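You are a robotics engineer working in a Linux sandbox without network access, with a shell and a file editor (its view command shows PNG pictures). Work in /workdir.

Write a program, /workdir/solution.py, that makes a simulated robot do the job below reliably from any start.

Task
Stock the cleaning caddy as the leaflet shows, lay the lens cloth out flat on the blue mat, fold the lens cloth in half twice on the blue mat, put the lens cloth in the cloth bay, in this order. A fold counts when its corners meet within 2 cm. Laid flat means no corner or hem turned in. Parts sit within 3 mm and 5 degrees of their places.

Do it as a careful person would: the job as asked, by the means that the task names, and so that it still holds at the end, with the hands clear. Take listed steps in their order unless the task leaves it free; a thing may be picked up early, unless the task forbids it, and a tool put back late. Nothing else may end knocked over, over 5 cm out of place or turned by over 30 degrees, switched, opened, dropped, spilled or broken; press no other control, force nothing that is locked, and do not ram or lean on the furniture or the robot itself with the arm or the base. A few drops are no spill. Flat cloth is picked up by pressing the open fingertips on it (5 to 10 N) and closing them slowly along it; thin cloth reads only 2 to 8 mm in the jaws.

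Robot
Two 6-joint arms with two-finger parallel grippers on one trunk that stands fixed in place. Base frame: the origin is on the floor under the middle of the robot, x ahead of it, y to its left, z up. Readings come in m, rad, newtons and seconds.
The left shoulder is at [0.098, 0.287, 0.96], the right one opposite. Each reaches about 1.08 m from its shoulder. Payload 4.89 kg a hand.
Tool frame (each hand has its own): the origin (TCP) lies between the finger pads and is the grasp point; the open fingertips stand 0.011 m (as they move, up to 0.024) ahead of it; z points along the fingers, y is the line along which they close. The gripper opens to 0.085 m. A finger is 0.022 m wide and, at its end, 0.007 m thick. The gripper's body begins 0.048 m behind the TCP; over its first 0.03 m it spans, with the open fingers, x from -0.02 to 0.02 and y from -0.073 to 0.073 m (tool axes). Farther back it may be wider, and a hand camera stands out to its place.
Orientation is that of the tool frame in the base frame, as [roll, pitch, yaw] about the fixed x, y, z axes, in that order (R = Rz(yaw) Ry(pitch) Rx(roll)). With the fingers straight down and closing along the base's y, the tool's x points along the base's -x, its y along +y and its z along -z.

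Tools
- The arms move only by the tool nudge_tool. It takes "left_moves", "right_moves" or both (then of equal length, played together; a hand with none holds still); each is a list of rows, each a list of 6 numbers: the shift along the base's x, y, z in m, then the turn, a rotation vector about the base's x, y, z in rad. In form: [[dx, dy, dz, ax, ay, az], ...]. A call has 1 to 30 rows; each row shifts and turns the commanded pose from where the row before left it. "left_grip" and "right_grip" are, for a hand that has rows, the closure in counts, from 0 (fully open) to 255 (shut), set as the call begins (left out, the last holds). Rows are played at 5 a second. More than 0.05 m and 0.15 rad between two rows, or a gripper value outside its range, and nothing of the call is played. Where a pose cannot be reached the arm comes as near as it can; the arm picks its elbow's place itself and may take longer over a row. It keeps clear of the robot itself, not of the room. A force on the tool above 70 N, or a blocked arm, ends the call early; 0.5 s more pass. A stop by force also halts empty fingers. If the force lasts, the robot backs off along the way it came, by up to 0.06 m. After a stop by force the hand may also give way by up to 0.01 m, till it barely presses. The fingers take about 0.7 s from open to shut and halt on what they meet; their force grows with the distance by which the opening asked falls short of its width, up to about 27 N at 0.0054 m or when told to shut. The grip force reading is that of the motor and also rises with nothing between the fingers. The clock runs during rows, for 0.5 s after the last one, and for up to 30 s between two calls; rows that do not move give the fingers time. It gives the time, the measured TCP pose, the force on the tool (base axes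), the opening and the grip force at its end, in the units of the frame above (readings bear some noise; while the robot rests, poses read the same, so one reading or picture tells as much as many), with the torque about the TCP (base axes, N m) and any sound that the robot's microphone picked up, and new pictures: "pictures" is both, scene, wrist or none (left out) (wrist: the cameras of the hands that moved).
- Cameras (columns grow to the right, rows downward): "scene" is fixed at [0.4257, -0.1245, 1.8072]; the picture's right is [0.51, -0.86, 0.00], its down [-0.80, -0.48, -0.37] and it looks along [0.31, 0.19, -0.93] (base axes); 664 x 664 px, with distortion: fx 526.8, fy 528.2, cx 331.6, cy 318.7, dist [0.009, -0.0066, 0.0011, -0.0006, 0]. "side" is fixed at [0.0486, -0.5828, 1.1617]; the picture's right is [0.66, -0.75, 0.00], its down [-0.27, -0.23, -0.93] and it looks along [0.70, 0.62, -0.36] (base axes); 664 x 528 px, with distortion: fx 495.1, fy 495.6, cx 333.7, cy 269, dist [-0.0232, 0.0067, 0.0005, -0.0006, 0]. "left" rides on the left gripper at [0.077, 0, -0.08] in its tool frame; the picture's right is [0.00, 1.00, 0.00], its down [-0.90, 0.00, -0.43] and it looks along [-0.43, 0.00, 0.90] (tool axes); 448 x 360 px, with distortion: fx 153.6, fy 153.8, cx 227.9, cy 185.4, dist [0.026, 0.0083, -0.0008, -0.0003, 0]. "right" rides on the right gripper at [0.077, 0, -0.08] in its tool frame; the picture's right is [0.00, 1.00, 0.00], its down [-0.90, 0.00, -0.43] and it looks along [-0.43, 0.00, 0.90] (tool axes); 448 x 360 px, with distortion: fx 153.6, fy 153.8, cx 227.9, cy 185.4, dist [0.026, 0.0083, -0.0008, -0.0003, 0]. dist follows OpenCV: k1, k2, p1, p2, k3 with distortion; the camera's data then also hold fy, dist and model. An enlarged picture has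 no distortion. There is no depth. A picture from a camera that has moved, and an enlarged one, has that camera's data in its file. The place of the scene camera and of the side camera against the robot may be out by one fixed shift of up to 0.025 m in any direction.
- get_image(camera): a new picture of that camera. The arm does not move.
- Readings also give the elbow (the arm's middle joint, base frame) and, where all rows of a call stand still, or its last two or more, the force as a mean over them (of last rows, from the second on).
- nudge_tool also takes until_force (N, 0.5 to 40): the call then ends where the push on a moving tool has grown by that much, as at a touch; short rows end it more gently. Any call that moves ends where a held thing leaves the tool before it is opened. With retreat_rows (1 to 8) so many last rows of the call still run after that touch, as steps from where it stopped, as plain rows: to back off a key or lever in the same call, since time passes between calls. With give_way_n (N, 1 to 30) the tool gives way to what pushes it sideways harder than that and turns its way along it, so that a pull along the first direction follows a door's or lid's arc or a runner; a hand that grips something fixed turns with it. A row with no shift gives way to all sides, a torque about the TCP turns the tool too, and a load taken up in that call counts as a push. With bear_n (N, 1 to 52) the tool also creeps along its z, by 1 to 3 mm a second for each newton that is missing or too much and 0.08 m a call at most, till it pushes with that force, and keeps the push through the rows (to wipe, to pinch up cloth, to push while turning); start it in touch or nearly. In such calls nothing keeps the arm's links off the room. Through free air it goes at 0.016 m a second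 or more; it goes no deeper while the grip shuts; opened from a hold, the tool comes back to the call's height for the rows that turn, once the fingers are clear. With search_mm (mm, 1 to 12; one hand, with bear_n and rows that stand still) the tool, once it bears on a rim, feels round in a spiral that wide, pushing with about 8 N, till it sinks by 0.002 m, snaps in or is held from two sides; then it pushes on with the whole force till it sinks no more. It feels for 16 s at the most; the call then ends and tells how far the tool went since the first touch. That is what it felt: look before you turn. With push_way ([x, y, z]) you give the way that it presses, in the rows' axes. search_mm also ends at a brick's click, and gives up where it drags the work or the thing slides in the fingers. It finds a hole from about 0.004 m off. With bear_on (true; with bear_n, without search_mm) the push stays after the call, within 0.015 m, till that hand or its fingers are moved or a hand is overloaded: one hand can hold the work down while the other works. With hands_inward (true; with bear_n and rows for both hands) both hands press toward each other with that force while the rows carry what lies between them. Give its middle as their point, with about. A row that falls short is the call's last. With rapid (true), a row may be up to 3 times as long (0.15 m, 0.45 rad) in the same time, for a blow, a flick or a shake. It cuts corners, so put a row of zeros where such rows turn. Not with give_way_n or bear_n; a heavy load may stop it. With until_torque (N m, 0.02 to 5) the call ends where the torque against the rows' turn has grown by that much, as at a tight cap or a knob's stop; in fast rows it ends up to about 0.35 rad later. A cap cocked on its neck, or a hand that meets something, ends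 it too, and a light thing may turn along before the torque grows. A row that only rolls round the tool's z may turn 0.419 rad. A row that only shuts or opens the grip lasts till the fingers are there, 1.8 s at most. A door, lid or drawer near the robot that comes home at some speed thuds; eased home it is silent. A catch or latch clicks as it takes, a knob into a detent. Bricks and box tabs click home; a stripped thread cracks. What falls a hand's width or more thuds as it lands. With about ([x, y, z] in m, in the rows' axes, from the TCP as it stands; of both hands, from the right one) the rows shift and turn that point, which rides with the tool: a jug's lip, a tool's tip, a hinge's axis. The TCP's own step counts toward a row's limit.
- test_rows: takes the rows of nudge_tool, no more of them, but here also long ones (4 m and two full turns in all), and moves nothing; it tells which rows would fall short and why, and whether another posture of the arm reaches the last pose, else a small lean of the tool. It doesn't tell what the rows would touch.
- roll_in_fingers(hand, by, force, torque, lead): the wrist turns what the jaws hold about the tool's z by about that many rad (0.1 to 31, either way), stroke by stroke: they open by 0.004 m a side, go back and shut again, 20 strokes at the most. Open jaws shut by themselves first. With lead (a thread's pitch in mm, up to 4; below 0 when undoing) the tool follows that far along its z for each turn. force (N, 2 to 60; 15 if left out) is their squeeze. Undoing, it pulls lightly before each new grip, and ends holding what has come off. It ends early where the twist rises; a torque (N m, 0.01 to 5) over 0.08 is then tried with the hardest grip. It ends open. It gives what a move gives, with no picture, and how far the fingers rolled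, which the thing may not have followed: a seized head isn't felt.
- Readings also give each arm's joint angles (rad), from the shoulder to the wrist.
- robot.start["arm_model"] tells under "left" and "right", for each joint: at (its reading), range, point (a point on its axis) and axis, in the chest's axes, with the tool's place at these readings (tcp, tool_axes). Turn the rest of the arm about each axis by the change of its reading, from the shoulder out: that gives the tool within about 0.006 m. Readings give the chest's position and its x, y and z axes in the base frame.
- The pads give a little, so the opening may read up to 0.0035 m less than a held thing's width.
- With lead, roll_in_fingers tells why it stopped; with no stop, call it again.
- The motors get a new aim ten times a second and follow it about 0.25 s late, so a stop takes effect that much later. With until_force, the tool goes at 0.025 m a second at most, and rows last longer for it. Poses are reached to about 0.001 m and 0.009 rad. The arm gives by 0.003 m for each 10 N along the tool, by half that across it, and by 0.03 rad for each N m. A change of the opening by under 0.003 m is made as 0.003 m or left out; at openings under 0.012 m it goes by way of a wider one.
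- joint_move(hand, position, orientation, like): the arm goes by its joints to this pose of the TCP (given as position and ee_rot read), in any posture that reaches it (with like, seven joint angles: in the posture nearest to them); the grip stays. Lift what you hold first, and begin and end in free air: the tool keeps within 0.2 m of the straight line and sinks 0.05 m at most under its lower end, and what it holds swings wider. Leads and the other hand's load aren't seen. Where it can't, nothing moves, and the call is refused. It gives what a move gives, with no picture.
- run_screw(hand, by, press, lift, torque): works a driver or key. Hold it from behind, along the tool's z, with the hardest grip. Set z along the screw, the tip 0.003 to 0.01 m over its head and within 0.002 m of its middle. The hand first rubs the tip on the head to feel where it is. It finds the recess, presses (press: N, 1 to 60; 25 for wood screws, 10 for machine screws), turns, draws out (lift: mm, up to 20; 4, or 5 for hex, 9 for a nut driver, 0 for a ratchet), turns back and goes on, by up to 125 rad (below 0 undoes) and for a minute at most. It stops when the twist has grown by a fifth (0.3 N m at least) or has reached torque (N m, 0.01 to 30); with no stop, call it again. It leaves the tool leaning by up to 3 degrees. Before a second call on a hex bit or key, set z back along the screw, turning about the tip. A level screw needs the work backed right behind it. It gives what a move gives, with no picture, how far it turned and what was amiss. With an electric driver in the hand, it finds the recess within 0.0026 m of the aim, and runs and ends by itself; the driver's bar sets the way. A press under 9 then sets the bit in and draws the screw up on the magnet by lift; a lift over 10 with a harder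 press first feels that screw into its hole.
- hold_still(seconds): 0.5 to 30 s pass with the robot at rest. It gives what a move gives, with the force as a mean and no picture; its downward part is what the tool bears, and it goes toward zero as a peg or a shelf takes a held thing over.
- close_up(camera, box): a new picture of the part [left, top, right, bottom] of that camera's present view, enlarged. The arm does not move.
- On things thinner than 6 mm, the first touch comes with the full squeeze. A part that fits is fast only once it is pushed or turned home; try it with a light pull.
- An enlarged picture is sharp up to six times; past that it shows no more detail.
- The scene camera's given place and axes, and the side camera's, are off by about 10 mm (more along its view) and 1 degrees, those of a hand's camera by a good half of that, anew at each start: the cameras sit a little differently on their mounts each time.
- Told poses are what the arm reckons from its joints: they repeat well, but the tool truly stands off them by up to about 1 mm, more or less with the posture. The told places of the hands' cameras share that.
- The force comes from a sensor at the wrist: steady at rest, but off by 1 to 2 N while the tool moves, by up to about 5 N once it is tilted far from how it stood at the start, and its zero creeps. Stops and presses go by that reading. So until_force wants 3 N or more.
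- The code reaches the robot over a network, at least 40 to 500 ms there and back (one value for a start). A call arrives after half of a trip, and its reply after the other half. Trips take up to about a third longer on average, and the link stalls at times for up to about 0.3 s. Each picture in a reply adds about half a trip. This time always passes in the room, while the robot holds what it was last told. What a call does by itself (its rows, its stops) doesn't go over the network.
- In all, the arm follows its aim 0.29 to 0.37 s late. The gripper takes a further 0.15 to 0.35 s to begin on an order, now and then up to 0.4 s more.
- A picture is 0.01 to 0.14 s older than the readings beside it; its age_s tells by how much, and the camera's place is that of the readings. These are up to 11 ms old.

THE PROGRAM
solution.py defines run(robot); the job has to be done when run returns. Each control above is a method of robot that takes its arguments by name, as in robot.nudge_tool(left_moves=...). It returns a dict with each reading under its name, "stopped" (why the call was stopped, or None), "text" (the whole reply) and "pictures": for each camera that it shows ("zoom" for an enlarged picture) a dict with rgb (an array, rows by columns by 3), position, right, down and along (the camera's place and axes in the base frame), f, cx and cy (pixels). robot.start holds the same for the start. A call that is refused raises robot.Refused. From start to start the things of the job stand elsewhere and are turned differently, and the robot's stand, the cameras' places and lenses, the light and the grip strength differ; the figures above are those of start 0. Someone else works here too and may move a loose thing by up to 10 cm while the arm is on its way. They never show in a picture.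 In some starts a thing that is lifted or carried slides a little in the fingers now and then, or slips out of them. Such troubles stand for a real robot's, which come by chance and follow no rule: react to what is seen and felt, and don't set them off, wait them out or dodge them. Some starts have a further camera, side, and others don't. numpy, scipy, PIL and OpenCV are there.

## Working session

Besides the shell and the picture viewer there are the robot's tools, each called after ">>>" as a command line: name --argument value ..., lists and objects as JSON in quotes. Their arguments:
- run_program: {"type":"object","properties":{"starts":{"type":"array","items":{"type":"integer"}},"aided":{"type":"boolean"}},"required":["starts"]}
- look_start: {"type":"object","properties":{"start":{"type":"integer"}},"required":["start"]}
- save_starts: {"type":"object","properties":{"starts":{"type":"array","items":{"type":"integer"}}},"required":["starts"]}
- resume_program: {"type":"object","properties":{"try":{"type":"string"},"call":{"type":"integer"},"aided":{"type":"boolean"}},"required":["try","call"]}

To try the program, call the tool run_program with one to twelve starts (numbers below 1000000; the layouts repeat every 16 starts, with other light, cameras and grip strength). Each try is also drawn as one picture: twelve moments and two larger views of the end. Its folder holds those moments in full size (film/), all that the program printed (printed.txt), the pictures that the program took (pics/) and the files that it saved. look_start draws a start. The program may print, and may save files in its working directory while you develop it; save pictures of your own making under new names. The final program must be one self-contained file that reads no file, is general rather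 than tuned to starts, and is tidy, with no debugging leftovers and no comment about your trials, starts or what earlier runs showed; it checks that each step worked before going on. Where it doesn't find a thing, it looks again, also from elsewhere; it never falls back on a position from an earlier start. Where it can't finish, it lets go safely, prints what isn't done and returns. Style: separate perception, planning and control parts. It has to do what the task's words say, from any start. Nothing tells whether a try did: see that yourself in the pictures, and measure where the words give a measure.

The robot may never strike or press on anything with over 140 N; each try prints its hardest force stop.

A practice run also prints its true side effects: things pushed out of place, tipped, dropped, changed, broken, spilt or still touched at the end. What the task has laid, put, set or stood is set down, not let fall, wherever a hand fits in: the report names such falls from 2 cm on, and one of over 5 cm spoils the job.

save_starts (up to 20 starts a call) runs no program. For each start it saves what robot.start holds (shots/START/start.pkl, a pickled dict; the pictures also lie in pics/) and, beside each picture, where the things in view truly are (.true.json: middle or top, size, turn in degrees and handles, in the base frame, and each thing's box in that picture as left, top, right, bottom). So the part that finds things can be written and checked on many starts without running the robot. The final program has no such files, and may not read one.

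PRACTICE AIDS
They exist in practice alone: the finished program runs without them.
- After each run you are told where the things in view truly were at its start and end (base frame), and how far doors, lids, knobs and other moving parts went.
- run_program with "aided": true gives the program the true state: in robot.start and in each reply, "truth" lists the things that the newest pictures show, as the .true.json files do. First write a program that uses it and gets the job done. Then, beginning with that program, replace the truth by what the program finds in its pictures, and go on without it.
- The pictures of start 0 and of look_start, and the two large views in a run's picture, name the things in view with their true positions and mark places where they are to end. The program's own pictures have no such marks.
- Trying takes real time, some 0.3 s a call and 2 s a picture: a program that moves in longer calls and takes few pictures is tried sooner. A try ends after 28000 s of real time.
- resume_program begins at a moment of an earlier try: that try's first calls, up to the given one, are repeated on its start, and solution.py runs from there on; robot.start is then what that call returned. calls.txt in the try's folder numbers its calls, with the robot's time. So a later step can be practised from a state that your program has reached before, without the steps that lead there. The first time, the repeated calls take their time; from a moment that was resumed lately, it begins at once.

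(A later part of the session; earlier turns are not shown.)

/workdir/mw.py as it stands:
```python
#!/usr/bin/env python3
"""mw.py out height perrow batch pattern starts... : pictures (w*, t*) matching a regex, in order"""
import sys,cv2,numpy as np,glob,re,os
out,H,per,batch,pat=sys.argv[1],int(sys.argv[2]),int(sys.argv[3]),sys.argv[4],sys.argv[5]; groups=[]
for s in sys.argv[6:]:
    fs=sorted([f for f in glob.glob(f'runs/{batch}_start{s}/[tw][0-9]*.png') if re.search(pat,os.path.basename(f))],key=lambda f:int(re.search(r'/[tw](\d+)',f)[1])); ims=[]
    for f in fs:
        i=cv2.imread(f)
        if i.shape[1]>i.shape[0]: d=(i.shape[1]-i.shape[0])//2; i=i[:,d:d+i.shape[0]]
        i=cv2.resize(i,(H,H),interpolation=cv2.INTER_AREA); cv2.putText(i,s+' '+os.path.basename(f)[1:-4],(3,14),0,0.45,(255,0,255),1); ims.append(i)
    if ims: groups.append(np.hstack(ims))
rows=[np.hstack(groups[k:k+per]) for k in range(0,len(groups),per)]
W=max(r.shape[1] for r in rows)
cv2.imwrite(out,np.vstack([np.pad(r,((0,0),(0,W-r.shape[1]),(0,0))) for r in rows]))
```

>>> run_program --starts '[14,30,46,62,78,94,110,126,142,158,174,190]' --aided true

```text
start 14: the program ran to its end; ended at 87 s after 59 calls; force stops 0; side effects: cc cleaner on the floor; cc rinse on the floor; cc blower on the floor; cc swabs on the floor; cc loupe on the floor; cc tissue on the floor; picture: runs/029_start14/film.png
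truly, at the start (base frame, m): cleaning caddy middle [0.79, -0.414, 0.755], turned 96.0 degrees; lens cleaner bottle middle [0.714, 0.153, 0.786], turned -45.0 degrees; rinse bottle middle [0.643, 0.147, 0.786], turned -80.0 degrees; air blower middle [0.799, 0.206, 0.801], turned -88.0 degrees; swab tube middle [0.646, 0.393, 0.782], turned -19.0 degrees; lens brush middle [0.775, 0.454, 0.787], turned 88.0 degrees; loupe middle [0.757, 0.372, 0.767], turned 134.0 degrees; lens tissue pack middle [0.684, 0.22, 0.776], turned -158.0 degrees; lens cloth middle [0.906, 0.259, 0.747], its own corners [[0.894, 0.351, 0.756], [0.889, 0.133, 0.741], [0.914, 0.297, 0.744], [0.916, 0.204, 0.757]], 35% lying open; blue mat top [0.818, -0.075, 0.742], turned -90.0 degrees; cloth bay top [0.855, -0.406, 0.744], turned 96.0 degrees
truly, at the end (base frame, m): cleaning caddy middle [0.79, -0.414, 0.755], turned 96.0 degrees; lens cleaner bottle middle [0.513, 0.362, 0.018], turned -10.0 degrees; rinse bottle middle [0.222, 0.148, 0.018], turned -134.0 degrees; air blower middle [0.54, 0.9, 0.024], turned -6.0 degrees; swab tube middle [0.471, 0.834, 0.015], turned 1.0 degrees; lens brush middle [0.775, 0.454, 0.787], turned 88.0 degrees; loupe middle [0.253, 0.473, 0.021], turned 77.0 degrees; lens tissue pack middle [0.513, 0.449, 0.011], turned 180.0 degrees; lens cloth middle [0.878, 0.26, 0.745], its own corners [[0.734, 0.325, 0.773], [0.798, 0.12, 0.756], [0.893, 0.299, 0.744], [0.906, 0.208, 0.755]], 48% lying open; blue mat top [0.818, -0.075, 0.742], turned -90.0 degrees; cloth bay top [0.855, -0.406, 0.744], turned 96.0 degrees

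start 30: the program ran to its end; ended at 238 s after 124 calls; force stops 0; side effects: cc cleaner on the floor; cc rinse on the floor; cc blower on the floor; cc swabs on the floor; cc loupe on the floor; cc tissue on the floor; picture: runs/029_start30/film.png
truly, at the start (base frame, m): cleaning caddy middle [0.79, -0.413, 0.755], turned 96.0 degrees; lens cleaner bottle middle [0.713, 0.153, 0.786], turned -45.0 degrees; rinse bottle middle [0.643, 0.147, 0.786], turned -80.0 degrees; air blower middle [0.799, 0.206, 0.801], turned -88.0 degrees; swab tube middle [0.646, 0.393, 0.782], turned -19.0 degrees; lens brush middle [0.775, 0.454, 0.787], turned 88.0 degrees; loupe middle [0.757, 0.372, 0.767], turned 134.0 degrees; lens tissue pack middle [0.684, 0.22, 0.776], turned -158.0 degrees; lens cloth middle [0.906, 0.26, 0.747], its own corners [[0.894, 0.352, 0.756], [0.889, 0.134, 0.741], [0.914, 0.298, 0.744], [0.916, 0.205, 0.757]], 35% lying open; blue mat top [0.818, -0.075, 0.742], turned -90.0 degrees; cloth bay top [0.855, -0.406, 0.744], turned 96.0 degrees
truly, at the end (base frame, m): cleaning caddy middle [0.79, -0.413, 0.755], turned 96.0 degrees; lens cleaner bottle middle [0.802, 0.408, 0.018], turned 11.0 degrees; rinse bottle middle [0.409, 0.185, 0.018], turned -78.0 degrees; air blower middle [0.475, 0.258, 0.061], turned -84.0 degrees; swab tube middle [0.481, 0.877, 0.015], turned 0.0 degrees; lens brush middle [0.775, 0.454, 0.787], turned 88.0 degrees; loupe middle [0.481, 0.422, 0.027], turned 129.0 degrees; lens tissue pack middle [0.469, 0.318, 0.011], turned -168.0 degrees; lens cloth middle [0.872, -0.393, 0.754], its own corners [[0.86, -0.27, 0.789], [0.844, -0.3, 0.777], [0.779, -0.352, 0.745], [0.771, -0.372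, 0.747]], 33% lying open; blue mat top [0.818, -0.075, 0.742], turned -90.0 degrees; cloth bay top [0.855, -0.406, 0.744], turned 96.0 degrees

start 46: the program ran to its end; ended at 328 s after 140 calls; force stops 0; side effects: cc cleaner on the floor; cc rinse on the floor; cc blower on the floor; cc swabs on the floor; cc loupe on the floor; cc tissue on the floor; picture: runs/029_start46/film.png
truly, at the start (base frame, m): cleaning caddy middle [0.79, -0.414, 0.755], turned 96.0 degrees; lens cleaner bottle middle [0.714, 0.153, 0.786], turned -45.0 degrees; rinse bottle middle [0.643, 0.147, 0.786], turned -80.0 degrees; air blower middle [0.799, 0.206, 0.801], turned -88.0 degrees; swab tube middle [0.646, 0.393, 0.782], turned -19.0 degrees; lens brush middle [0.775, 0.454, 0.787], turned 88.0 degrees; loupe middle [0.757, 0.372, 0.767], turned 134.0 degrees; lens tissue pack middle [0.684, 0.22, 0.776], turned -158.0 degrees; lens cloth middle [0.906, 0.259, 0.747], its own corners [[0.894, 0.351, 0.756], [0.889, 0.133, 0.741], [0.914, 0.297, 0.744], [0.916, 0.204, 0.757]], 35% lying open; blue mat top [0.818, -0.075, 0.742], turned -90.0 degrees; cloth bay top [0.855, -0.406, 0.744], turned 96.0 degrees
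truly, at the end (base frame, m): cleaning caddy middle [0.79, -0.414, 0.755], turned 96.0 degrees; lens cleaner bottle middle [0.401, 0.254, 0.018], turned -24.0 degrees; rinse bottle middle [0.381, 0.335, 0.018], turned -135.0 degrees; air blower middle [0.347, 0.407, 0.024], turned 70.0 degrees; swab tube middle [0.446, 0.541, 0.015], turned -101.0 degrees; lens brush middle [0.775, 0.454, 0.787], turned 88.0 degrees; loupe middle [0.493, 0.445, 0.027], turned 95.0 degrees; lens tissue pack middle [0.589, 0.406, 0.011], turned 22.0 degrees; lens cloth middle [0.876, -0.389, 0.761], its own corners [[0.884, -0.265, 0.747], [0.824, -0.271, 0.759], [0.791, -0.368, 0.745], [0.806, -0.374, 0.75]], 33% lying open; blue mat top [0.818, -0.075, 0.742], turned -90.0 degrees; cloth bay top [0.855, -0.406, 0.744], turned 96.0 degrees

start 62: the program crashed; ended at 94 s after 65 calls; force stops 0; side effects: cc cleaner on the floor; cc rinse on the floor; cc blower on the floor; cc swabs on the floor; cc loupe on the floor; cc tissue on the floor; picture: runs/029_start62/film.png
truly, at the start (base frame, m): cleaning caddy middle [0.79, -0.413, 0.755], turned 96.0 degrees; lens cleaner bottle middle [0.713, 0.153, 0.786], turned -45.0 degrees; rinse bottle middle [0.643, 0.147, 0.786], turned -80.0 degrees; air blower middle [0.799, 0.206, 0.801], turned -88.0 degrees; swab tube middle [0.646, 0.393, 0.782], turned -19.0 degrees; lens brush middle [0.775, 0.454, 0.787], turned 88.0 degrees; loupe middle [0.757, 0.372, 0.767], turned 134.0 degrees; lens tissue pack middle [0.684, 0.22, 0.776], turned -158.0 degrees; lens cloth middle [0.906, 0.26, 0.747], its own corners [[0.894, 0.352, 0.756], [0.889, 0.134, 0.741], [0.914, 0.298, 0.744], [0.916, 0.205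, 0.757]], 35% lying open; blue mat top [0.818, -0.075, 0.742], turned -90.0 degrees; cloth bay top [0.855, -0.406, 0.744], turned 96.0 degrees
truly, at the end (base frame, m): cleaning caddy middle [0.79, -0.413, 0.755], turned 96.0 degrees; lens cleaner bottle middle [0.318, 0.427, 0.018], turned -60.0 degrees; rinse bottle middle [0.479, 0.175, 0.046], turned -138.0 degrees; air blower middle [0.575, 0.145, 0.024], turned -112.0 degrees; swab tube middle [0.439, 0.479, 0.015], turned 49.0 degrees; lens brush middle [0.775, 0.454, 0.787], turned 88.0 degrees; loupe middle [0.99, -0.095, 0.021], turned 147.0 degrees; lens tissue pack middle [0.463, 0.311, 0.011], turned -158.0 degrees; lens cloth middle [0.859, 0.265, 0.746], its own corners [[0.731, 0.339, 0.775], [0.783, 0.124, 0.758], [0.871, 0.303, 0.749], [0.888, 0.216, 0.757]], 45% lying open; blue mat top [0.818, -0.075, 0.742], turned -90.0 degrees; cloth bay top [0.855, -0.406, 0.744], turned 96.0 degrees; leaflet middle [1.152, -0.174, 0.873], turned -84.0 degrees
Traceback (most recent call last):
  File "solution.py", line 2035, in run
    if not r1(b,bench,rot): return
           ~~^^^^^^^^^^^^^
  File "solution.py", line 2004, in r1
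    B=max(cs,key=fit); B=max(sight_corners(bench,'right',B.point,0.07),key=fit); tr=corner_turn('right',B,1)
                         ~~~^^^^^^^^^^^^^^^^^^^^^^^^^^^^^^^^^^^^^^^^^^^^^^^^^^^
ValueError: max() iterable argument is empty

start 78: the program ran to its end; ended at 223 s after 124 calls; force stops 0; side effects: cc cleaner on the floor; cc rinse on the floor; cc blower on the floor; cc swabs on the floor; cc loupe on the floor; cc tissue on the floor; picture: runs/029_start78/film.png
truly, at the start (base frame, m): cleaning caddy middle [0.79, -0.414, 0.755], turned 96.0 degrees; lens cleaner bottle middle [0.714, 0.153, 0.786], turned -45.0 degrees; rinse bottle middle [0.643, 0.147, 0.786], turned -80.0 degrees; air blower middle [0.799, 0.206, 0.801], turned -88.0 degrees; swab tube middle [0.646, 0.393, 0.782], turned -19.0 degrees; lens brush middle [0.775, 0.454, 0.787], turned 88.0 degrees; loupe middle [0.757, 0.372, 0.767], turned 134.0 degrees; lens tissue pack middle [0.684, 0.22, 0.776], turned -158.0 degrees; lens cloth middle [0.906, 0.259, 0.747], its own corners [[0.894, 0.351, 0.756], [0.889, 0.133, 0.741], [0.914, 0.297, 0.744], [0.916, 0.204, 0.757]], 35% lying open; blue mat top [0.818, -0.075, 0.742], turned -90.0 degrees; cloth bay top [0.855, -0.406, 0.744], turned 96.0 degrees
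truly, at the end (base frame, m): cleaning caddy middle [0.79, -0.414, 0.755], turned 96.0 degrees; lens cleaner bottle middle [0.498, 0.051, 0.018], turned 7.0 degrees; rinse bottle middle [0.352, 0.136, 0.018], turned -128.0 degrees; air blower middle [0.629, -0.89, 0.024], turned 41.0 degrees; swab tube middle [0.43, 0.717, 0.015], turned -48.0 degrees; lens brush middle [0.775, 0.454, 0.787], turned 88.0 degrees; loupe middle [0.383, 0.21, 0.021], turned 125.0 degrees; lens tissue pack middle [0.462, 0.315, 0.011], turned -144.0 degrees; lens cloth middle [0.878, -0.389, 0.754], its own corners [[0.965, -0.248, 0.743], [0.851, -0.298, 0.78], [0.773, -0.352, 0.745], [0.776, -0.369, 0.748]], 37% lying open; blue mat top [0.818, -0.075, 0.742], turned -90.0 degrees; cloth bay top [0.855, -0.406, 0.744], turned 96.0 degrees

start 94: the program ran to its end; ended at 139 s after 98 calls; force stops 0; side effects: cc cleaner on the floor; cc rinse on the floor; cc blower on the floor; cc swabs on the floor; cc loupe on the floor; cc tissue on the floor; picture: runs/029_start94/film.png
truly, at the start (base frame, m): cleaning caddy middle [0.79, -0.414, 0.755], turned 96.0 degrees; lens cleaner bottle middle [0.714, 0.153, 0.786], turned -45.0 degrees; rinse bottle middle [0.643, 0.147, 0.786], turned -80.0 degrees; air blower middle [0.799, 0.206, 0.801], turned -88.0 degrees; swab tube middle [0.646, 0.393, 0.782], turned -19.0 degrees; lens brush middle [0.775, 0.454, 0.787], turned 88.0 degrees; loupe middle [0.757, 0.372, 0.767], turned 134.0 degrees; lens tissue pack middle [0.684, 0.22, 0.776], turned -158.0 degrees; lens cloth middle [0.906, 0.259, 0.747], its own corners [[0.894, 0.351, 0.756], [0.889, 0.133, 0.741], [0.914, 0.297, 0.744], [0.916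, 0.204, 0.757]], 35% lying open; blue mat top [0.818, -0.075, 0.742], turned -90.0 degrees; cloth bay top [0.855, -0.406, 0.744], turned 96.0 degrees
truly, at the end (base frame, m): cleaning caddy middle [0.79, -0.414, 0.755], turned 96.0 degrees; lens cleaner bottle middle [0.407, 0.129, 0.018], turned -44.0 degrees; rinse bottle middle [0.258, 0.539, 0.018], turned -147.0 degrees; air blower middle [0.448, -0.11, 0.061], turned -82.0 degrees; swab tube middle [0.56, 0.871, 0.015], turned -5.0 degrees; lens brush middle [0.775, 0.454, 0.787], turned 88.0 degrees; loupe middle [0.477, 0.477, 0.021], turned -177.0 degrees; lens tissue pack middle [0.67, 0.286, 0.011], turned 72.0 degrees; lens cloth middle [0.86, 0.265, 0.746], its own corners [[0.725, 0.338, 0.779], [0.788, 0.109, 0.743], [0.873, 0.303, 0.749], [0.888, 0.215, 0.757]], 46% lying open; blue mat top [0.818, -0.075, 0.742], turned -90.0 degrees; cloth bay top [0.855, -0.406, 0.744], turned 96.0 degrees

start 110: the program ran to its end; ended at 147 s after 98 calls; force stops 0; side effects: cc rinse on the floor; cc blower on the floor; cc swabs on the floor; cc loupe on the floor; cc tissue on the floor; cc cloth is still touched; picture: runs/029_start110/film.png
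truly, at the start (base frame, m): cleaning caddy middle [0.79, -0.414, 0.755], turned 96.0 degrees; lens cleaner bottle middle [0.714, 0.153, 0.786], turned -45.0 degrees; rinse bottle middle [0.643, 0.147, 0.786], turned -80.0 degrees; air blower middle [0.799, 0.206, 0.801], turned -88.0 degrees; swab tube middle [0.646, 0.393, 0.782], turned -19.0 degrees; lens brush middle [0.775, 0.454, 0.787], turned 88.0 degrees; loupe middle [0.757, 0.372, 0.767], turned 134.0 degrees; lens tissue pack middle [0.684, 0.22, 0.776], turned -158.0 degrees; lens cloth middle [0.906, 0.259, 0.747], its own corners [[0.894, 0.351, 0.756], [0.889, 0.133, 0.741], [0.914, 0.297, 0.744], [0.916, 0.204, 0.757]], 35% lying open; blue mat top [0.818, -0.075, 0.742], turned -90.0 degrees; cloth bay top [0.855, -0.406, 0.744], turned 96.0 degrees
truly, at the end (base frame, m): cleaning caddy middle [0.79, -0.414, 0.755], turned 96.0 degrees; lens cleaner bottle middle [0.483, 0.203, 0.136], turned -44.0 degrees; rinse bottle middle [0.48, 0.199, 0.045], turned -61.0 degrees; air blower middle [0.478, 0.447, 0.032], turned -47.0 degrees; swab tube middle [0.522, 0.728, 0.015], turned -8.0 degrees; lens brush middle [0.775, 0.454, 0.787], turned 88.0 degrees; loupe middle [0.474, 0.523, 0.021], turned -177.0 degrees; lens tissue pack middle [0.905, 0.485, 0.028], turned 36.0 degrees; lens cloth middle [0.869, 0.264, 0.746], its own corners [[0.73, 0.339, 0.779], [0.792, 0.111, 0.743], [0.885, 0.304, 0.744], [0.895, 0.213, 0.758]], 48% lying open; blue mat top [0.818, -0.075, 0.742], turned -90.0 degrees; cloth bay top [0.855, -0.406, 0.744], turned 96.0 degrees

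start 126: the program ran to its end; ended at 98 s after 59 calls; force stops 0; side effects: cc cleaner on the floor; cc rinse on the floor; cc blower on the floor; cc swabs on the floor; cc loupe on the floor; cc tissue on the floor; picture: runs/029_start126/film.png
truly, at the start (base frame, m): cleaning caddy middle [0.79, -0.414, 0.755], turned 96.0 degrees; lens cleaner bottle middle [0.714, 0.153, 0.786], turned -45.0 degrees; rinse bottle middle [0.643, 0.147, 0.786], turned -80.0 degrees; air blower middle [0.799, 0.206, 0.801], turned -88.0 degrees; swab tube middle [0.646, 0.393, 0.782], turned -19.0 degrees; lens brush middle [0.775, 0.454, 0.787], turned 88.0 degrees; loupe middle [0.757, 0.372, 0.767], turned 134.0 degrees; lens tissue pack middle [0.684, 0.22, 0.776], turned -158.0 degrees; lens cloth middle [0.906, 0.259, 0.747], its own corners [[0.894, 0.351, 0.756], [0.889, 0.133, 0.741], [0.914, 0.297, 0.744], [0.916, 0.204, 0.757]], 35% lying open; blue mat top [0.818, -0.075, 0.742], turned -90.0 degrees; cloth bay top [0.855, -0.406, 0.744], turned 96.0 degrees
truly, at the end (base frame, m): cleaning caddy middle [0.79, -0.414, 0.755], turned 96.0 degrees; lens cleaner bottle middle [0.376, 0.221, 0.018], turned 24.0 degrees; rinse bottle middle [0.305, 0.158, 0.018], turned -87.0 degrees; air blower middle [0.776, 0.443, 0.024], turned 132.0 degrees; swab tube middle [0.718, 0.296, 0.015], turned 173.0 degrees; lens brush middle [0.775, 0.454, 0.787], turned 88.0 degrees; loupe middle [0.687, 0.182, 0.021], turned 40.0 degrees; lens tissue pack middle [0.402, 0.389, 0.011], turned -179.0 degrees; lens cloth middle [0.885, 0.258, 0.745], its own corners [[0.732, 0.322, 0.771], [0.799, 0.121, 0.757], [0.901, 0.297, 0.744], [0.912, 0.206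, 0.758]], 49% lying open; blue mat top [0.818, -0.075, 0.742], turned -90.0 degrees; cloth bay top [0.855, -0.406, 0.744], turned 96.0 degrees

start 142: the program ran to its end; ended at 109 s after 71 calls; force stops 0; side effects: cc cleaner on the floor; cc rinse on the floor; cc blower on the floor; cc swabs on the floor; cc loupe on the floor; cc tissue on the floor; picture: runs/029_start142/film.png
truly, at the start (base frame, m): cleaning caddy middle [0.79, -0.414, 0.755], turned 96.0 degrees; lens cleaner bottle middle [0.714, 0.153, 0.786], turned -45.0 degrees; rinse bottle middle [0.643, 0.147, 0.786], turned -80.0 degrees; air blower middle [0.799, 0.206, 0.801], turned -88.0 degrees; swab tube middle [0.646, 0.393, 0.782], turned -19.0 degrees; lens brush middle [0.775, 0.454, 0.787], turned 88.0 degrees; loupe middle [0.757, 0.372, 0.767], turned 134.0 degrees; lens tissue pack middle [0.684, 0.22, 0.776], turned -158.0 degrees; lens cloth middle [0.906, 0.259, 0.747], its own corners [[0.894, 0.351, 0.756], [0.889, 0.133, 0.741], [0.914, 0.297, 0.744], [0.916, 0.204, 0.757]], 35% lying open; blue mat top [0.818, -0.075, 0.742], turned -90.0 degrees; cloth bay top [0.855, -0.406, 0.744], turned 96.0 degrees
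truly, at the end (base frame, m): cleaning caddy middle [0.79, -0.414, 0.755], turned 96.0 degrees; lens cleaner bottle middle [0.428, 0.447, 0.018], turned 12.0 degrees; rinse bottle middle [0.274, 0.397, 0.018], turned -134.0 degrees; air blower middle [0.805, 0.176, 0.024], turned -39.0 degrees; swab tube middle [0.473, 0.857, 0.015], turned 1.0 degrees; lens brush middle [0.775, 0.454, 0.787], turned 88.0 degrees; loupe middle [0.463, 0.378, 0.027], turned 169.0 degrees; lens tissue pack middle [0.562, 0.71, 0.011], turned 45.0 degrees; lens cloth middle [0.867, 0.265, 0.746], its own corners [[0.733, 0.341, 0.78], [0.782, 0.129, 0.757], [0.883, 0.303, 0.753], [0.894, 0.213, 0.756]], 47% lying open; blue mat top [0.818, -0.075, 0.742], turned -90.0 degrees; cloth bay top [0.855, -0.406, 0.744], turned 96.0 degrees

start 158: the program ran to its end; ended at 259 s after 128 calls; force stops 0; side effects: cc cleaner on the floor; cc rinse on the floor; cc blower on the floor; cc swabs on the floor; cc loupe on the floor; cc tissue on the floor; picture: runs/029_start158/film.png
truly, at the start (base frame, m): cleaning caddy middle [0.79, -0.414, 0.755], turned 96.0 degrees; lens cleaner bottle middle [0.714, 0.153, 0.786], turned -45.0 degrees; rinse bottle middle [0.643, 0.147, 0.786], turned -80.0 degrees; air blower middle [0.799, 0.206, 0.801], turned -88.0 degrees; swab tube middle [0.646, 0.393, 0.782], turned -19.0 degrees; lens brush middle [0.775, 0.454, 0.787], turned 88.0 degrees; loupe middle [0.757, 0.372, 0.767], turned 134.0 degrees; lens tissue pack middle [0.684, 0.22, 0.776], turned -158.0 degrees; lens cloth middle [0.906, 0.259, 0.747], its own corners [[0.894, 0.351, 0.756], [0.889, 0.133, 0.741], [0.914, 0.297, 0.744], [0.916, 0.204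, 0.757]], 35% lying open; blue mat top [0.818, -0.075, 0.742], turned -90.0 degrees; cloth bay top [0.855, -0.406, 0.744], turned 96.0 degrees
truly, at the end (base frame, m): cleaning caddy middle [0.79, -0.414, 0.755], turned 96.0 degrees; lens cleaner bottle middle [0.482, 0.343, 0.018], turned 0.0 degrees; rinse bottle middle [0.245, 0.106, 0.018], turned -160.0 degrees; air blower middle [0.384, 0.943, 0.024], turned 8.0 degrees; swab tube middle [0.571, 1.162, 0.015], turned -45.0 degrees; lens brush middle [0.775, 0.454, 0.787], turned 88.0 degrees; loupe middle [-0.369, 0.517, 0.021], turned 178.0 degrees; lens tissue pack middle [0.651, 0.299, 0.011], turned -71.0 degrees; lens cloth middle [0.873, -0.407, 0.752], its own corners [[0.868, -0.294, 0.796], [0.847, -0.312, 0.754], [0.782, -0.36, 0.745], [0.779, -0.375, 0.745]], 34% lying open; blue mat top [0.818, -0.075, 0.742], turned -90.0 degrees; cloth bay top [0.855, -0.406, 0.744], turned 96.0 degrees

start 174: the program ran to its end; ended at 242 s after 124 calls; force stops 0; side effects: cc cleaner on the floor; cc rinse on the floor; cc swabs on the floor; cc tissue on the floor; cc blower was dropped, not set down; cc rinse was dropped, not set down; picture: runs/029_start174/film.png
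truly, at the start (base frame, m): cleaning caddy middle [0.79, -0.414, 0.755], turned 96.0 degrees; lens cleaner bottle middle [0.714, 0.153, 0.786], turned -45.0 degrees; rinse bottle middle [0.643, 0.147, 0.786], turned -80.0 degrees; air blower middle [0.799, 0.206, 0.801], turned -88.0 degrees; swab tube middle [0.646, 0.393, 0.782], turned -19.0 degrees; lens brush middle [0.775, 0.454, 0.787], turned 88.0 degrees; loupe middle [0.757, 0.372, 0.767], turned 134.0 degrees; lens tissue pack middle [0.684, 0.22, 0.776], turned -158.0 degrees; lens cloth middle [0.906, 0.259, 0.747], its own corners [[0.894, 0.351, 0.756], [0.889, 0.133, 0.741], [0.914, 0.297, 0.744], [0.916, 0.204, 0.757]], 35% lying open; blue mat top [0.818, -0.075, 0.742], turned -90.0 degrees; cloth bay top [0.855, -0.406, 0.744], turned 96.0 degrees
truly, at the end (base frame, m): cleaning caddy middle [0.79, -0.414, 0.755], turned 96.0 degrees; lens cleaner bottle middle [0.48, 0.204, 0.046], turned -33.0 degrees; rinse bottle middle [0.407, 0.212, 0.018], turned -101.0 degrees; air blower middle [0.64, 0.234, 0.764], turned -104.0 degrees; swab tube middle [0.135, 0.295, 0.015], turned 111.0 degrees; lens brush middle [0.775, 0.454, 0.787], turned 88.0 degrees; loupe middle [0.692, 0.413, 0.767], turned 138.0 degrees; lens tissue pack middle [0.48, 0.269, 0.036], turned -158.0 degrees; lens cloth middle [0.872, -0.394, 0.757], its own corners [[0.905, -0.24, 0.781], [0.859, -0.29, 0.766], [0.782, -0.352, 0.745], [0.821, -0.371, 0.746]], 32% lying open; blue mat top [0.818, -0.075, 0.742], turned -90.0 degrees; cloth bay top [0.855, -0.406, 0.744], turned 96.0 degrees

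start 190: the program ran to its end; ended at 86 s after 59 calls; force stops 0; side effects: cc cleaner on the floor; cc rinse on the floor; cc blower on the floor; cc swabs on the floor; cc loupe on the floor; cc tissue on the floor; picture: runs/029_start190/film.png
truly, at the start (base frame, m): cleaning caddy middle [0.79, -0.414, 0.755], turned 96.0 degrees; lens cleaner bottle middle [0.714, 0.153, 0.786], turned -45.0 degrees; rinse bottle middle [0.643, 0.147, 0.786], turned -80.0 degrees; air blower middle [0.799, 0.206, 0.801], turned -88.0 degrees; swab tube middle [0.646, 0.393, 0.782], turned -19.0 degrees; lens brush middle [0.775, 0.454, 0.787], turned 88.0 degrees; loupe middle [0.757, 0.372, 0.767], turned 134.0 degrees; lens tissue pack middle [0.684, 0.22, 0.776], turned -158.0 degrees; lens cloth middle [0.906, 0.259, 0.747], its own corners [[0.894, 0.351, 0.756], [0.889, 0.133, 0.741], [0.914, 0.297, 0.744], [0.916, 0.204, 0.757]], 35% lying open; blue mat top [0.818, -0.075, 0.742], turned -90.0 degrees; cloth bay top [0.855, -0.406, 0.744], turned 96.0 degrees
truly, at the end (base frame, m): cleaning caddy middle [0.79, -0.414, 0.755], turned 96.0 degrees; lens cleaner bottle middle [0.383, 0.3, 0.018], turned -69.0 degrees; rinse bottle middle [0.456, 0.133, 0.018], turned -2.0 degrees; air blower middle [0.393, 0.433, 0.024], turned -159.0 degrees; swab tube middle [0.48, 0.692, 0.015], turned 0.0 degrees; lens brush middle [0.775, 0.454, 0.787], turned 88.0 degrees; loupe middle [0.455, 0.473, 0.027], turned -57.0 degrees; lens tissue pack middle [0.498, 0.228, 0.011], turned -159.0 degrees; lens cloth middle [0.888, 0.258, 0.745], its own corners [[0.726, 0.326, 0.764], [0.799, 0.123, 0.756], [0.906, 0.297, 0.744], [0.913, 0.206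, 0.758]], 50% lying open; blue mat top [0.818, -0.075, 0.742], turned -90.0 degrees; cloth bay top [0.855, -0.406, 0.744], turned 96.0 degrees
```

```bash
cd /workdir && python3 mw.py v/a.png 240 1 029 '^t|on|shut|rim' 30 46 78 158 174; python3 mw.py v/b.png 240 4 029 '^w.*up' 14 30 46 62 78 94 110 126 142 158 174 190; for s in 14 30 46 62 78 94 110 126 142 158 174 190; do echo == $s; grep -E '^\(|spread|squeeze|pinch|carry|stopped|text|taut|(r1|f1|f2) cloth|^0.0| [AB] \[' runs/029_start$s/log.txt | grep -v "changed by\|notch 1.[4-9]" | cut -c1-150; done
```

```text
== 14
(0.019, 0.005, 0, 0, 0.004, 0.2, 0.05, 7, 0, 'face', 0.008, 0.025)
     [0.891  0.3519 0.7548] in -140 ang 98 notch 1.16 side -1 [-0.1397 -0.0123] A [-3.   0.9 -1.2]
     [0.8915 0.3513 0.7553] in -142 ang 102 notch 1.27 side -1 [-0.0818 -0.0536] A [-2.5  0.3 -0.7]
   squeeze left 0.0035 [0.885  0.3465 0.7509] 0.0016
0.0016
   [59 87] stopped: stopped in row 12 (left hand): the held thing left the tool; the commanded pose is now the measured one
stopped in row 12 (left hand): the held thing left the tool; the commanded pose is now the measured one
== 30
(0.017, 0.006, 0, 0, 0.004, 0.35, 0.05, 7, 0.3, 'face', 0.008, 0.045)
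     [0.893  0.3518 0.7515] in -140 ang 98 notch 1.14 side -1 [-0.1387 -0.0108] A [-1.  -0.2 -4.5]
     [0.8921 0.3516 0.7549] in -139 ang 102 notch 1.23 side -1 [-0.0785 -0.0514] A [-1.9 -0.4 -1.1]
   squeeze left 0.0035 [0.8859 0.3465 0.7502] 0.002
0.002
     [0.7892 0.1214 0.7574] in 16 ang 89 notch 0.86 side -1 [ 0.0498 -0.0337] B [ 1.2  0.4 -0.6]
   squeeze right 0.0060 [0.7955 0.1236 0.7507] 0.002
0.002
taut 0.296 [0.002, 0.002]
[81 146] r1 cloth [[0.964, 0.073, 0.748], [0.955, -0.219, 0.75], [0.655, -0.215, 0.748], [0.667, 0.083, 0.743]] 1.0 0.756
   spread 0.947 chords [0.2995 0.289  0.2932 0.2935] rect [0.306 0.312] folds 17 gaps [297. 300. 292. 298. 422. 417.] err [3.1237 1.6616 2.362  3.4048
pinch [0.0055, 0.0027]
taut 0.272 [0.0025, 0.0027]
[94 177] f1 cloth [[0.708, 0.086, 0.743], [0.709, -0.218, 0.746], [0.705, -0.218, 0.751], [0.711, 0.08, 0.746]] 0.56 0.757
   spread 0.501 chords [0.1474 0.2951 0.1453 0.2976] rect [0.163 0.308] folds 21 gaps [  7.   6. 304. 298. 304. 298.] err [  2.984  146.0578 145.1889 
pinch [0.0045, 0.0032]
taut 0.139 [0.002, 0.0025]
[110 213] f2 cloth [[0.802, 0.003, 0.743], [0.801, -0.033, 0.743], [0.734, 0.011, 0.743], [0.714, 0.007, 0.743]] 0.32 0.786
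   spread 0.286 chords [0.1575 0.1482 0.1673 0.1425] rect [0.163 0.192] folds 543 gaps [88. 80. 36. 20. 68. 96.] err [143.5694 110.7677  82.0392   3.9
carry 0.002
   spread 0.313 chords [0.1575 0.1617 0.1555 0.148 ] rect [0.178 0.215] folds 1933 gaps [142.  89.  36.  22. 123. 107.] err [129.7114 183.1689  68.61 
== 46
(0.019, 0.005, 0.3, 0, 0.007, 0.2, 0.05, 7, 0, 'sq', 0.006, 0.025)
     [0.8894 0.3509 0.758 ] in -138 ang 106 notch 1.08 side -1 [-0.1376 -0.012 ] A [-4.6 -0.1  2. ]
     [0.8907 0.3514 0.7569] in -141 ang 108 notch 1.24 side -1 [-0.0866 -0.0558] A [-3.3  0.4  0.9]
   squeeze left 0.0035 [0.8845 0.3465 0.7539] 0.0
   squeeze left 0.0047 [0.8848 0.3462 0.753 ] 0.0
   squeeze left 0.0059 [0.8849 0.3464 0.7509] 0.0
   squeeze left 0.0071 [0.8846 0.3464 0.7509] 0.0
   squeeze left 0.0083 [0.8841 0.3458 0.7494] 0.0025
0.0025
     [0.7839 0.1306 0.759 ] in 10 ang 91 notch 0.90 side -1 [ 0.0596 -0.0333] B [1.9 1.6 2. ]
   squeeze right 0.0050 [0.7912 0.1341 0.7526] 0.0022
0.0022
taut 0.260 [0.0025, 0.0025]
[97 212] r1 cloth [[0.959, 0.064, 0.755], [0.947, -0.203, 0.743], [0.653, -0.234, 0.743], [0.664, 0.063, 0.743]] 0.98 0.755
   spread 0.932 chords [0.2988 0.2723 0.293  0.2932] rect [0.317 0.302] folds 24 gaps [295. 296. 268. 297. 427. 388.] err [3.2177 6.9068 2.1867 1.8754
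pinch [0.0025, 0.0029]
taut 0.272 [0.0025, 0.0029]
[110 246] f1 cloth [[0.712, 0.091, 0.743], [0.71, -0.209, 0.745], [0.703, -0.218, 0.748], [0.712, 0.08, 0.748]] 0.56 0.757
   spread 0.507 chords [0.1485 0.2971 0.1418 0.3047] rect [0.314 0.163] folds 54 gaps [ 12.  12. 300. 298. 309. 289.] err [  3.6729 143.5446 143.4239 
pinch [0.0065, 0.0022]
taut 0.127 [0.0029, 0.0022]
[126 286] f2 cloth [[0.787, 0.014, 0.748], [0.774, -0.105, 0.743], [0.704, -0.008, 0.743], [0.731, 0.001, 0.743]] 0.25 0.793
   spread 0.233 chords [0.1188 0.1315 0.1669 0.1285] rect [0.156 0.182] folds 332 gaps [ 58. 120. 120.  28.  86. 114.] err [81.5677 51.5376 87.1257  3
carry 0.0029
   spread 0.312 chords [0.1077 0.17   0.1427 0.212 ] rect [0.235 0.166] folds 2620 gaps [134. 103.  61.  17. 139. 105.] err [113.6999 148.2205  98.232
== 62
(0.021, 0.005, 0.3, 0.3, 0.007, 0.35, 0.06, 7, 0.3, 'sq', 0.01, 0.045)
     [0.8949 0.353  0.7526] in -141 ang 99 notch 1.09 side -1 [-0.137  -0.0119] A [ 0.9  1.  -3.4]
     [0.8948 0.3521 0.7543] in -141 ang 107 notch 1.16 side -1 [-0.0794 -0.0516] A [ 0.8  0.1 -1.7]
   squeeze left 0.0035 [0.8888 0.3475 0.7495] 0.002
0.002
== 78
(0.019, 0.007, 0, 0.3, 0.002, 0.2, 0.04, 7, 0, 'face', 0.014, 0.07)
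     [0.8932 0.3525 0.7538] in -140 ang 99 notch 1.09 side -1 [-0.1407 -0.0132] A [-0.8  1.5 -2.2]
     [0.8935 0.3512 0.7545] in -142 ang 106 notch 1.17 side -1 [-0.0835 -0.0524] A [-0.5  0.2 -1.5]
   squeeze left 0.0035 [0.8864 0.3462 0.7502] 0.0022
0.0022
     [0.7815 0.1265 0.7602] in 10 ang 91 notch 1.06 side -1 [ 0.0537 -0.0377] B [ 1.5 -0.5  2.2]
   squeeze right 0.0070 [0.7891 0.1278 0.7531] 0.0025
0.0025
taut 0.270 [0.0022, 0.0025]
[81 130] r1 cloth [[0.957, 0.066, 0.752], [0.949, -0.213, 0.745], [0.653, -0.224, 0.751], [0.672, 0.068, 0.743]] 0.97 0.761
   spread 0.911 chords [0.2962 0.2745 0.2858 0.2866] rect [0.299 0.316] folds 45 gaps [285. 296. 279. 293. 420. 395.] err [2.9354 3.386  1.986  3.3895
pinch [0.004, 0.0029]
taut 0.274 [0.0029, 0.0029]
[94 161] f1 cloth [[0.721, 0.095, 0.746], [0.705, -0.203, 0.745], [0.704, -0.228, 0.747], [0.693, 0.069, 0.743]] 0.57 0.758
   spread 0.538 chords [0.1479 0.2995 0.1594 0.2913] rect [0.321 0.171] folds 54 gaps [ 38.  25. 298. 297. 323. 272.] err [  2.4664 148.6791 133.4233 
pinch [0.0025, 0.0072]
taut 0.135 [0.0025, 0.0022]
[110 194] f2 cloth [[0.811, -0.015, 0.743], [0.785, -0.04, 0.743], [0.716, -0.002, 0.743], [0.711, 0.004, 0.743]] 0.32 0.794
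   spread 0.299 chords [0.1586 0.1563 0.1915 0.1402] rect [0.219 0.153] folds 79 gaps [102.  79.  36.   8.  96.  86.] err [130.3792 117.1887  97.2041 
carry 0.0025
   spread 0.342 chords [0.1616 0.2016 0.2151 0.1493] rect [0.273 0.173] folds 954 gaps [224. 101. 130.  18. 218. 108.] err [133.8401 180.3889   6.1517
== 94
(0.017, 0.005, 0.3, 0, 0.004, 0.2, 0.06, 10, 0.3, 'sq', 0.01, 0.07)
     [0.8913 0.3511 0.7528] in -141 ang 101 notch 1.19 side -1 [-0.1414 -0.013 ] A [-2.7  0.1 -3.2]
     [0.8918 0.3505 0.7535] in -141 ang 105 notch 1.18 side -1 [-0.083  -0.0543] A [-2.2 -0.5 -2.5]
   squeeze left 0.0035 [0.8852 0.3454 0.7488] 0.0023
0.0023
     [0.7816 0.1293 0.7592] in 10 ang 91 notch 0.94 side -1 [ 0.0594 -0.033 ] B [2.6 1.3 2.2]
   squeeze right 0.0050 [0.7872 0.1323 0.7542] 0.0
   squeeze right 0.0062 [0.787  0.1318 0.7521] 0.0
   squeeze right 0.0074 [0.7873 0.1327 0.7513] 0.0
   squeeze right 0.0086 [0.7867 0.1317 0.7501] 0.0
   squeeze right 0.0098 [0.7875 0.1326 0.7484] 0.0
   squeeze right 0.0110 [0.7868 0.1318 0.7471] 0.0
   squeeze right 0.0122 [0.787  0.1326 0.7471] 0.0
   squeeze right 0.0134 [0.7868 0.1316 0.7452] 0.0
== 110
(0.021, 0.006, 0.5, 0, 0.004, 0.0, 0.05, 7, 0, 'face', 0.014, 0.045)
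     [0.8858 0.1324 0.7414] in -171 ang 101 notch 1.29 side 1 [-0.0695 -0.0198] B [-3.2 -0.6  0.4]
     [0.8904 0.3508 0.7558] in -140 ang 102 notch 1.08 side -1 [-0.1369 -0.0123] A [-3.6 -0.2 -0.2]
     [0.8919 0.3506 0.7539] in -141 ang 101 notch 1.14 side -1 [-0.0831 -0.0535] A [-2.1 -0.4 -2.1]
   squeeze left 0.0035 [0.8856 0.3452 0.7513] 0.0
   squeeze left 0.0047 [0.8856 0.3456 0.7499] 0.0025
0.0025
     [0.7859 0.1288 0.7602] in 9 ang 90 notch 1.04 side -1 [ 0.0589 -0.0348] B [1.9 0.8 3.2]
   squeeze right 0.0060 [0.7936 0.1355 0.7531] 0.0
   squeeze right 0.0072 [0.7942 0.134  0.7523] 0.0
   squeeze right 0.0084 [0.7936 0.135  0.7516] 0.0
   squeeze right 0.0096 [0.7936 0.1351 0.7497] 0.0
   squeeze right 0.0108 [0.7935 0.1351 0.7489] 0.0
   squeeze right 0.0120 [0.7945 0.1345 0.747 ] 0.0
   squeeze right 0.0132 [0.794  0.1349 0.7466] 0.0
== 126
(0.019, 0.006, 0.5, 0.3, 0.0, 0.0, 0.05, 10, 0.3, 'sq', 0.014, 0.025)
     [0.8866 0.1328 0.7427] in -170 ang 99 notch 1.35 side 1 [-0.0587 -0.0219] B [-2.4 -0.2  1.7]
     [0.8903 0.351  0.7566] in -139 ang 100 notch 1.06 side -1 [-0.1386 -0.013 ] A [-3.7 -0.   0.6]
     [0.892  0.3509 0.7539] in -141 ang 105 notch 1.30 side -1 [-0.0848 -0.0546] A [-2.  -0.1 -2.1]
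   squeeze left 0.0035 [0.8853 0.3461 0.7515] 0.0014
0.0014
   [59 98] stopped: stopped in row 12 (left hand): the held thing left the tool; the commanded pose is now the measured one
stopped in row 12 (left hand): the held thing left the tool; the commanded pose is now the measured one
== 142
(0.017, 0.007, 0, 0, 0.004, 0.35, 0.04, 7, 0, 'face', 0.004, 0.025)
     [0.8917 0.3513 0.7545] in -141 ang 98 notch 1.08 side -1 [-0.1354 -0.0127] A [-2.3  0.3 -1.5]
     [0.8912 0.3511 0.755 ] in -142 ang 104 notch 1.27 side -1 [-0.0814 -0.0519] A [-2.8  0.1 -1. ]
   squeeze left 0.0035 [0.8845 0.3461 0.7516] 0.0
   squeeze left 0.0047 [0.8853 0.3461 0.75  ] 0.0023
0.0023
   [70] text: clock: 107.6 left_position: [0.7107, 0.3297, 0.7814] left_ee_rot: [2.552, -0.721, 0.889] left_force: [0.7, -1.4, 0.2] left_wrist_torque:
   [71] text: clock: 109.0 left_position: [0.7106, 0.3298, 0.7814] left_ee_rot: [2.552, -0.721, 0.889] left_force: [0.6, -1.9, 0.1] left_wrist_torque:
== 158
(0.019, 0.006, 0.3, 0, 0.007, 0.2, 0.07, 7, 0.3, 'face', 0.012, 0.045)
     [0.8922 0.3501 0.7547] in -141 ang 100 notch 1.12 side -1 [-0.1391 -0.0123] A [-1.8 -0.9 -1.3]
     [0.8928 0.3502 0.755 ] in -139 ang 105 notch 1.18 side -1 [-0.0835 -0.0528] A [-1.2 -0.8 -1. ]
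   squeeze left 0.0035 [0.887  0.3451 0.7517] 0.0
   squeeze left 0.0047 [0.8868 0.3448 0.75  ] 0.002
0.002
     [0.7779 0.1303 0.757 ] in 12 ang 92 notch 0.95 side -1 [ 0.0536 -0.0347] B [2.9 0.3 1. ]
   squeeze right 0.0060 [0.7846 0.134  0.7503] 0.002
0.002
taut 0.260 [0.002, 0.0024]
[85 164] r1 cloth [[0.957, 0.063, 0.743], [0.937, -0.21, 0.743], [0.66, -0.241, 0.743], [0.655, 0.052, 0.743]] 0.99 0.759
   spread 0.932 chords [0.2867 0.2676 0.2995 0.2894] rect [0.312 0.305] folds 118 gaps [302. 279. 274. 293. 425. 385.] err [ 3.2307 11.2399  3.9036  3
pinch [0.0024, 0.0027]
taut 0.272 [0.0024, 0.0027]
[98 195] f1 cloth [[0.71, 0.091, 0.747], [0.711, -0.208, 0.747], [0.704, -0.217, 0.75], [0.712, 0.08, 0.748]] 0.56 0.757
   spread 0.501 chords [0.1484 0.2956 0.1439 0.3041] rect [0.314 0.162] folds 27 gaps [ 11.  12. 299. 297. 308. 288.] err [  2.3716 143.5103 143.9909 
pinch [0.0027, 0.0048]
taut 0.126 [0.0027, 0.0044]
[114 233] f2 cloth [[0.786, -0.021, 0.743], [0.782, -0.024, 0.743], [0.716, -0.008, 0.743], [0.706, -0.008, 0.743]] 0.3 0.791
   spread 0.266 chords [0.1455 0.143  0.1739 0.1376] rect [0.159 0.179] folds 866 gaps [81. 68.  5. 10. 71. 78.] err [142.4783 134.1786  97.8796   5.5
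carry 0.002
   spread 0.304 chords [0.154  0.1598 0.1651 0.1454] rect [0.167 0.213] folds 1838 gaps [131.  81.  50.  15. 120.  93.] err [132.6844 182.4092  73.472
== 174
   [28 42] stopped: stopped in row 4 (left hand): the held thing left the tool; the commanded pose is now the measured one
(0.021, 0.005, 0, 0, 0.02, 0.1, 0.06, 20, 0, 'sq', 0.008, 0.045)
     [0.8934 0.3512 0.7555] in -141 ang 101 notch 1.06 side -1 [-0.1388 -0.0121] A [-0.6  0.2 -0.5]
     [0.8932 0.3516 0.7545] in -142 ang 103 notch 1.23 side -1 [-0.0818 -0.0522] A [-0.8  0.6 -1.5]
   squeeze left 0.0035 [0.8872 0.3468 0.7516] 0.0021
0.0021
     [0.7876 0.1256 0.762 ] in 11 ang 90 notch 1.05 side -1 [ 0.0551 -0.0365] B [ 1.6 -0.4  4. ]
   squeeze right 0.0050 [0.797  0.1275 0.756 ] 0.0023
0.0023
taut 0.271 [0.0021, 0.0023]
[81 139] r1 cloth [[0.957, 0.063, 0.751], [0.942, -0.216, 0.743], [0.652, -0.228, 0.749], [0.661, 0.066, 0.743]] 0.99 0.756
   spread 0.930 chords [0.2949 0.2736 0.2935 0.2903] rect [0.3   0.314] folds 15 gaps [296. 290. 280. 294. 422. 398.] err [2.2727 6.9933 2.3122 3.5874
pinch [0.0036, 0.0023]
taut 0.271 [0.0023, 0.0023]
[94 172] f1 cloth [[0.709, 0.088, 0.743], [0.725, -0.196, 0.762], [0.713, -0.212, 0.775], [0.711, 0.078, 0.748]] 0.55 0.775
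   spread 0.493 chords [0.14   0.2954 0.1432 0.2927] rect [0.162 0.312] folds 119 gaps [ 11.  24. 285. 291. 302. 275.] err [  6.183  134.5527 144.3755
pinch [0.0061, 0.0023]
taut 0.108 [0.0032, 0.0021]
[110 208] f2 cloth [[0.859, 0.044, 0.745], [0.826, -0.054, 0.743], [0.692, -0.023, 0.743], [0.707, -0.01, 0.743]] 0.32 0.792
   spread 0.284 chords [0.1521 0.1586 0.2074 0.1278] rect [0.234 0.16 ] folds 840 gaps [161. 138. 103.  20. 180. 127.] err [131.07    76.4384  38.9495
carry 0.0027
   spread 0.296 chords [0.1549 0.2007 0.1681 0.1333] rect [0.159 0.244] folds 1708 gaps [160. 101.  70.  43. 170.  92.] err [120.7187 140.4087  13.364
== 190
(0.019, 0.004, 0.3, 0.3, 0.004, 0.2, 0.05, 5, 0, 'sq', 0.006, 0.045)
     [0.8874 0.1345 0.746 ] in -171 ang 106 notch 1.39 side 1 [-0.0698 -0.0201] B [-1.6  1.5  5. ]
     [0.8925 0.3516 0.7542] in -141 ang 102 notch 1.12 side -1 [-0.1397 -0.0115] A [-1.5  0.6 -1.8]
     [0.8925 0.352  0.7562] in -141 ang 100 notch 1.24 side -1 [-0.0845 -0.0544] A [-1.5  1.   0.2]
   squeeze left 0.0035 [0.8863 0.3469 0.7519] 0.0011
0.0011
   [59 86] stopped: stopped in row 12 (left hand): the held thing left the tool; the commanded pose is now the measured one
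stopped in row 12 (left hand): the held thing left the tool; the commanded pose is now the measured one
```

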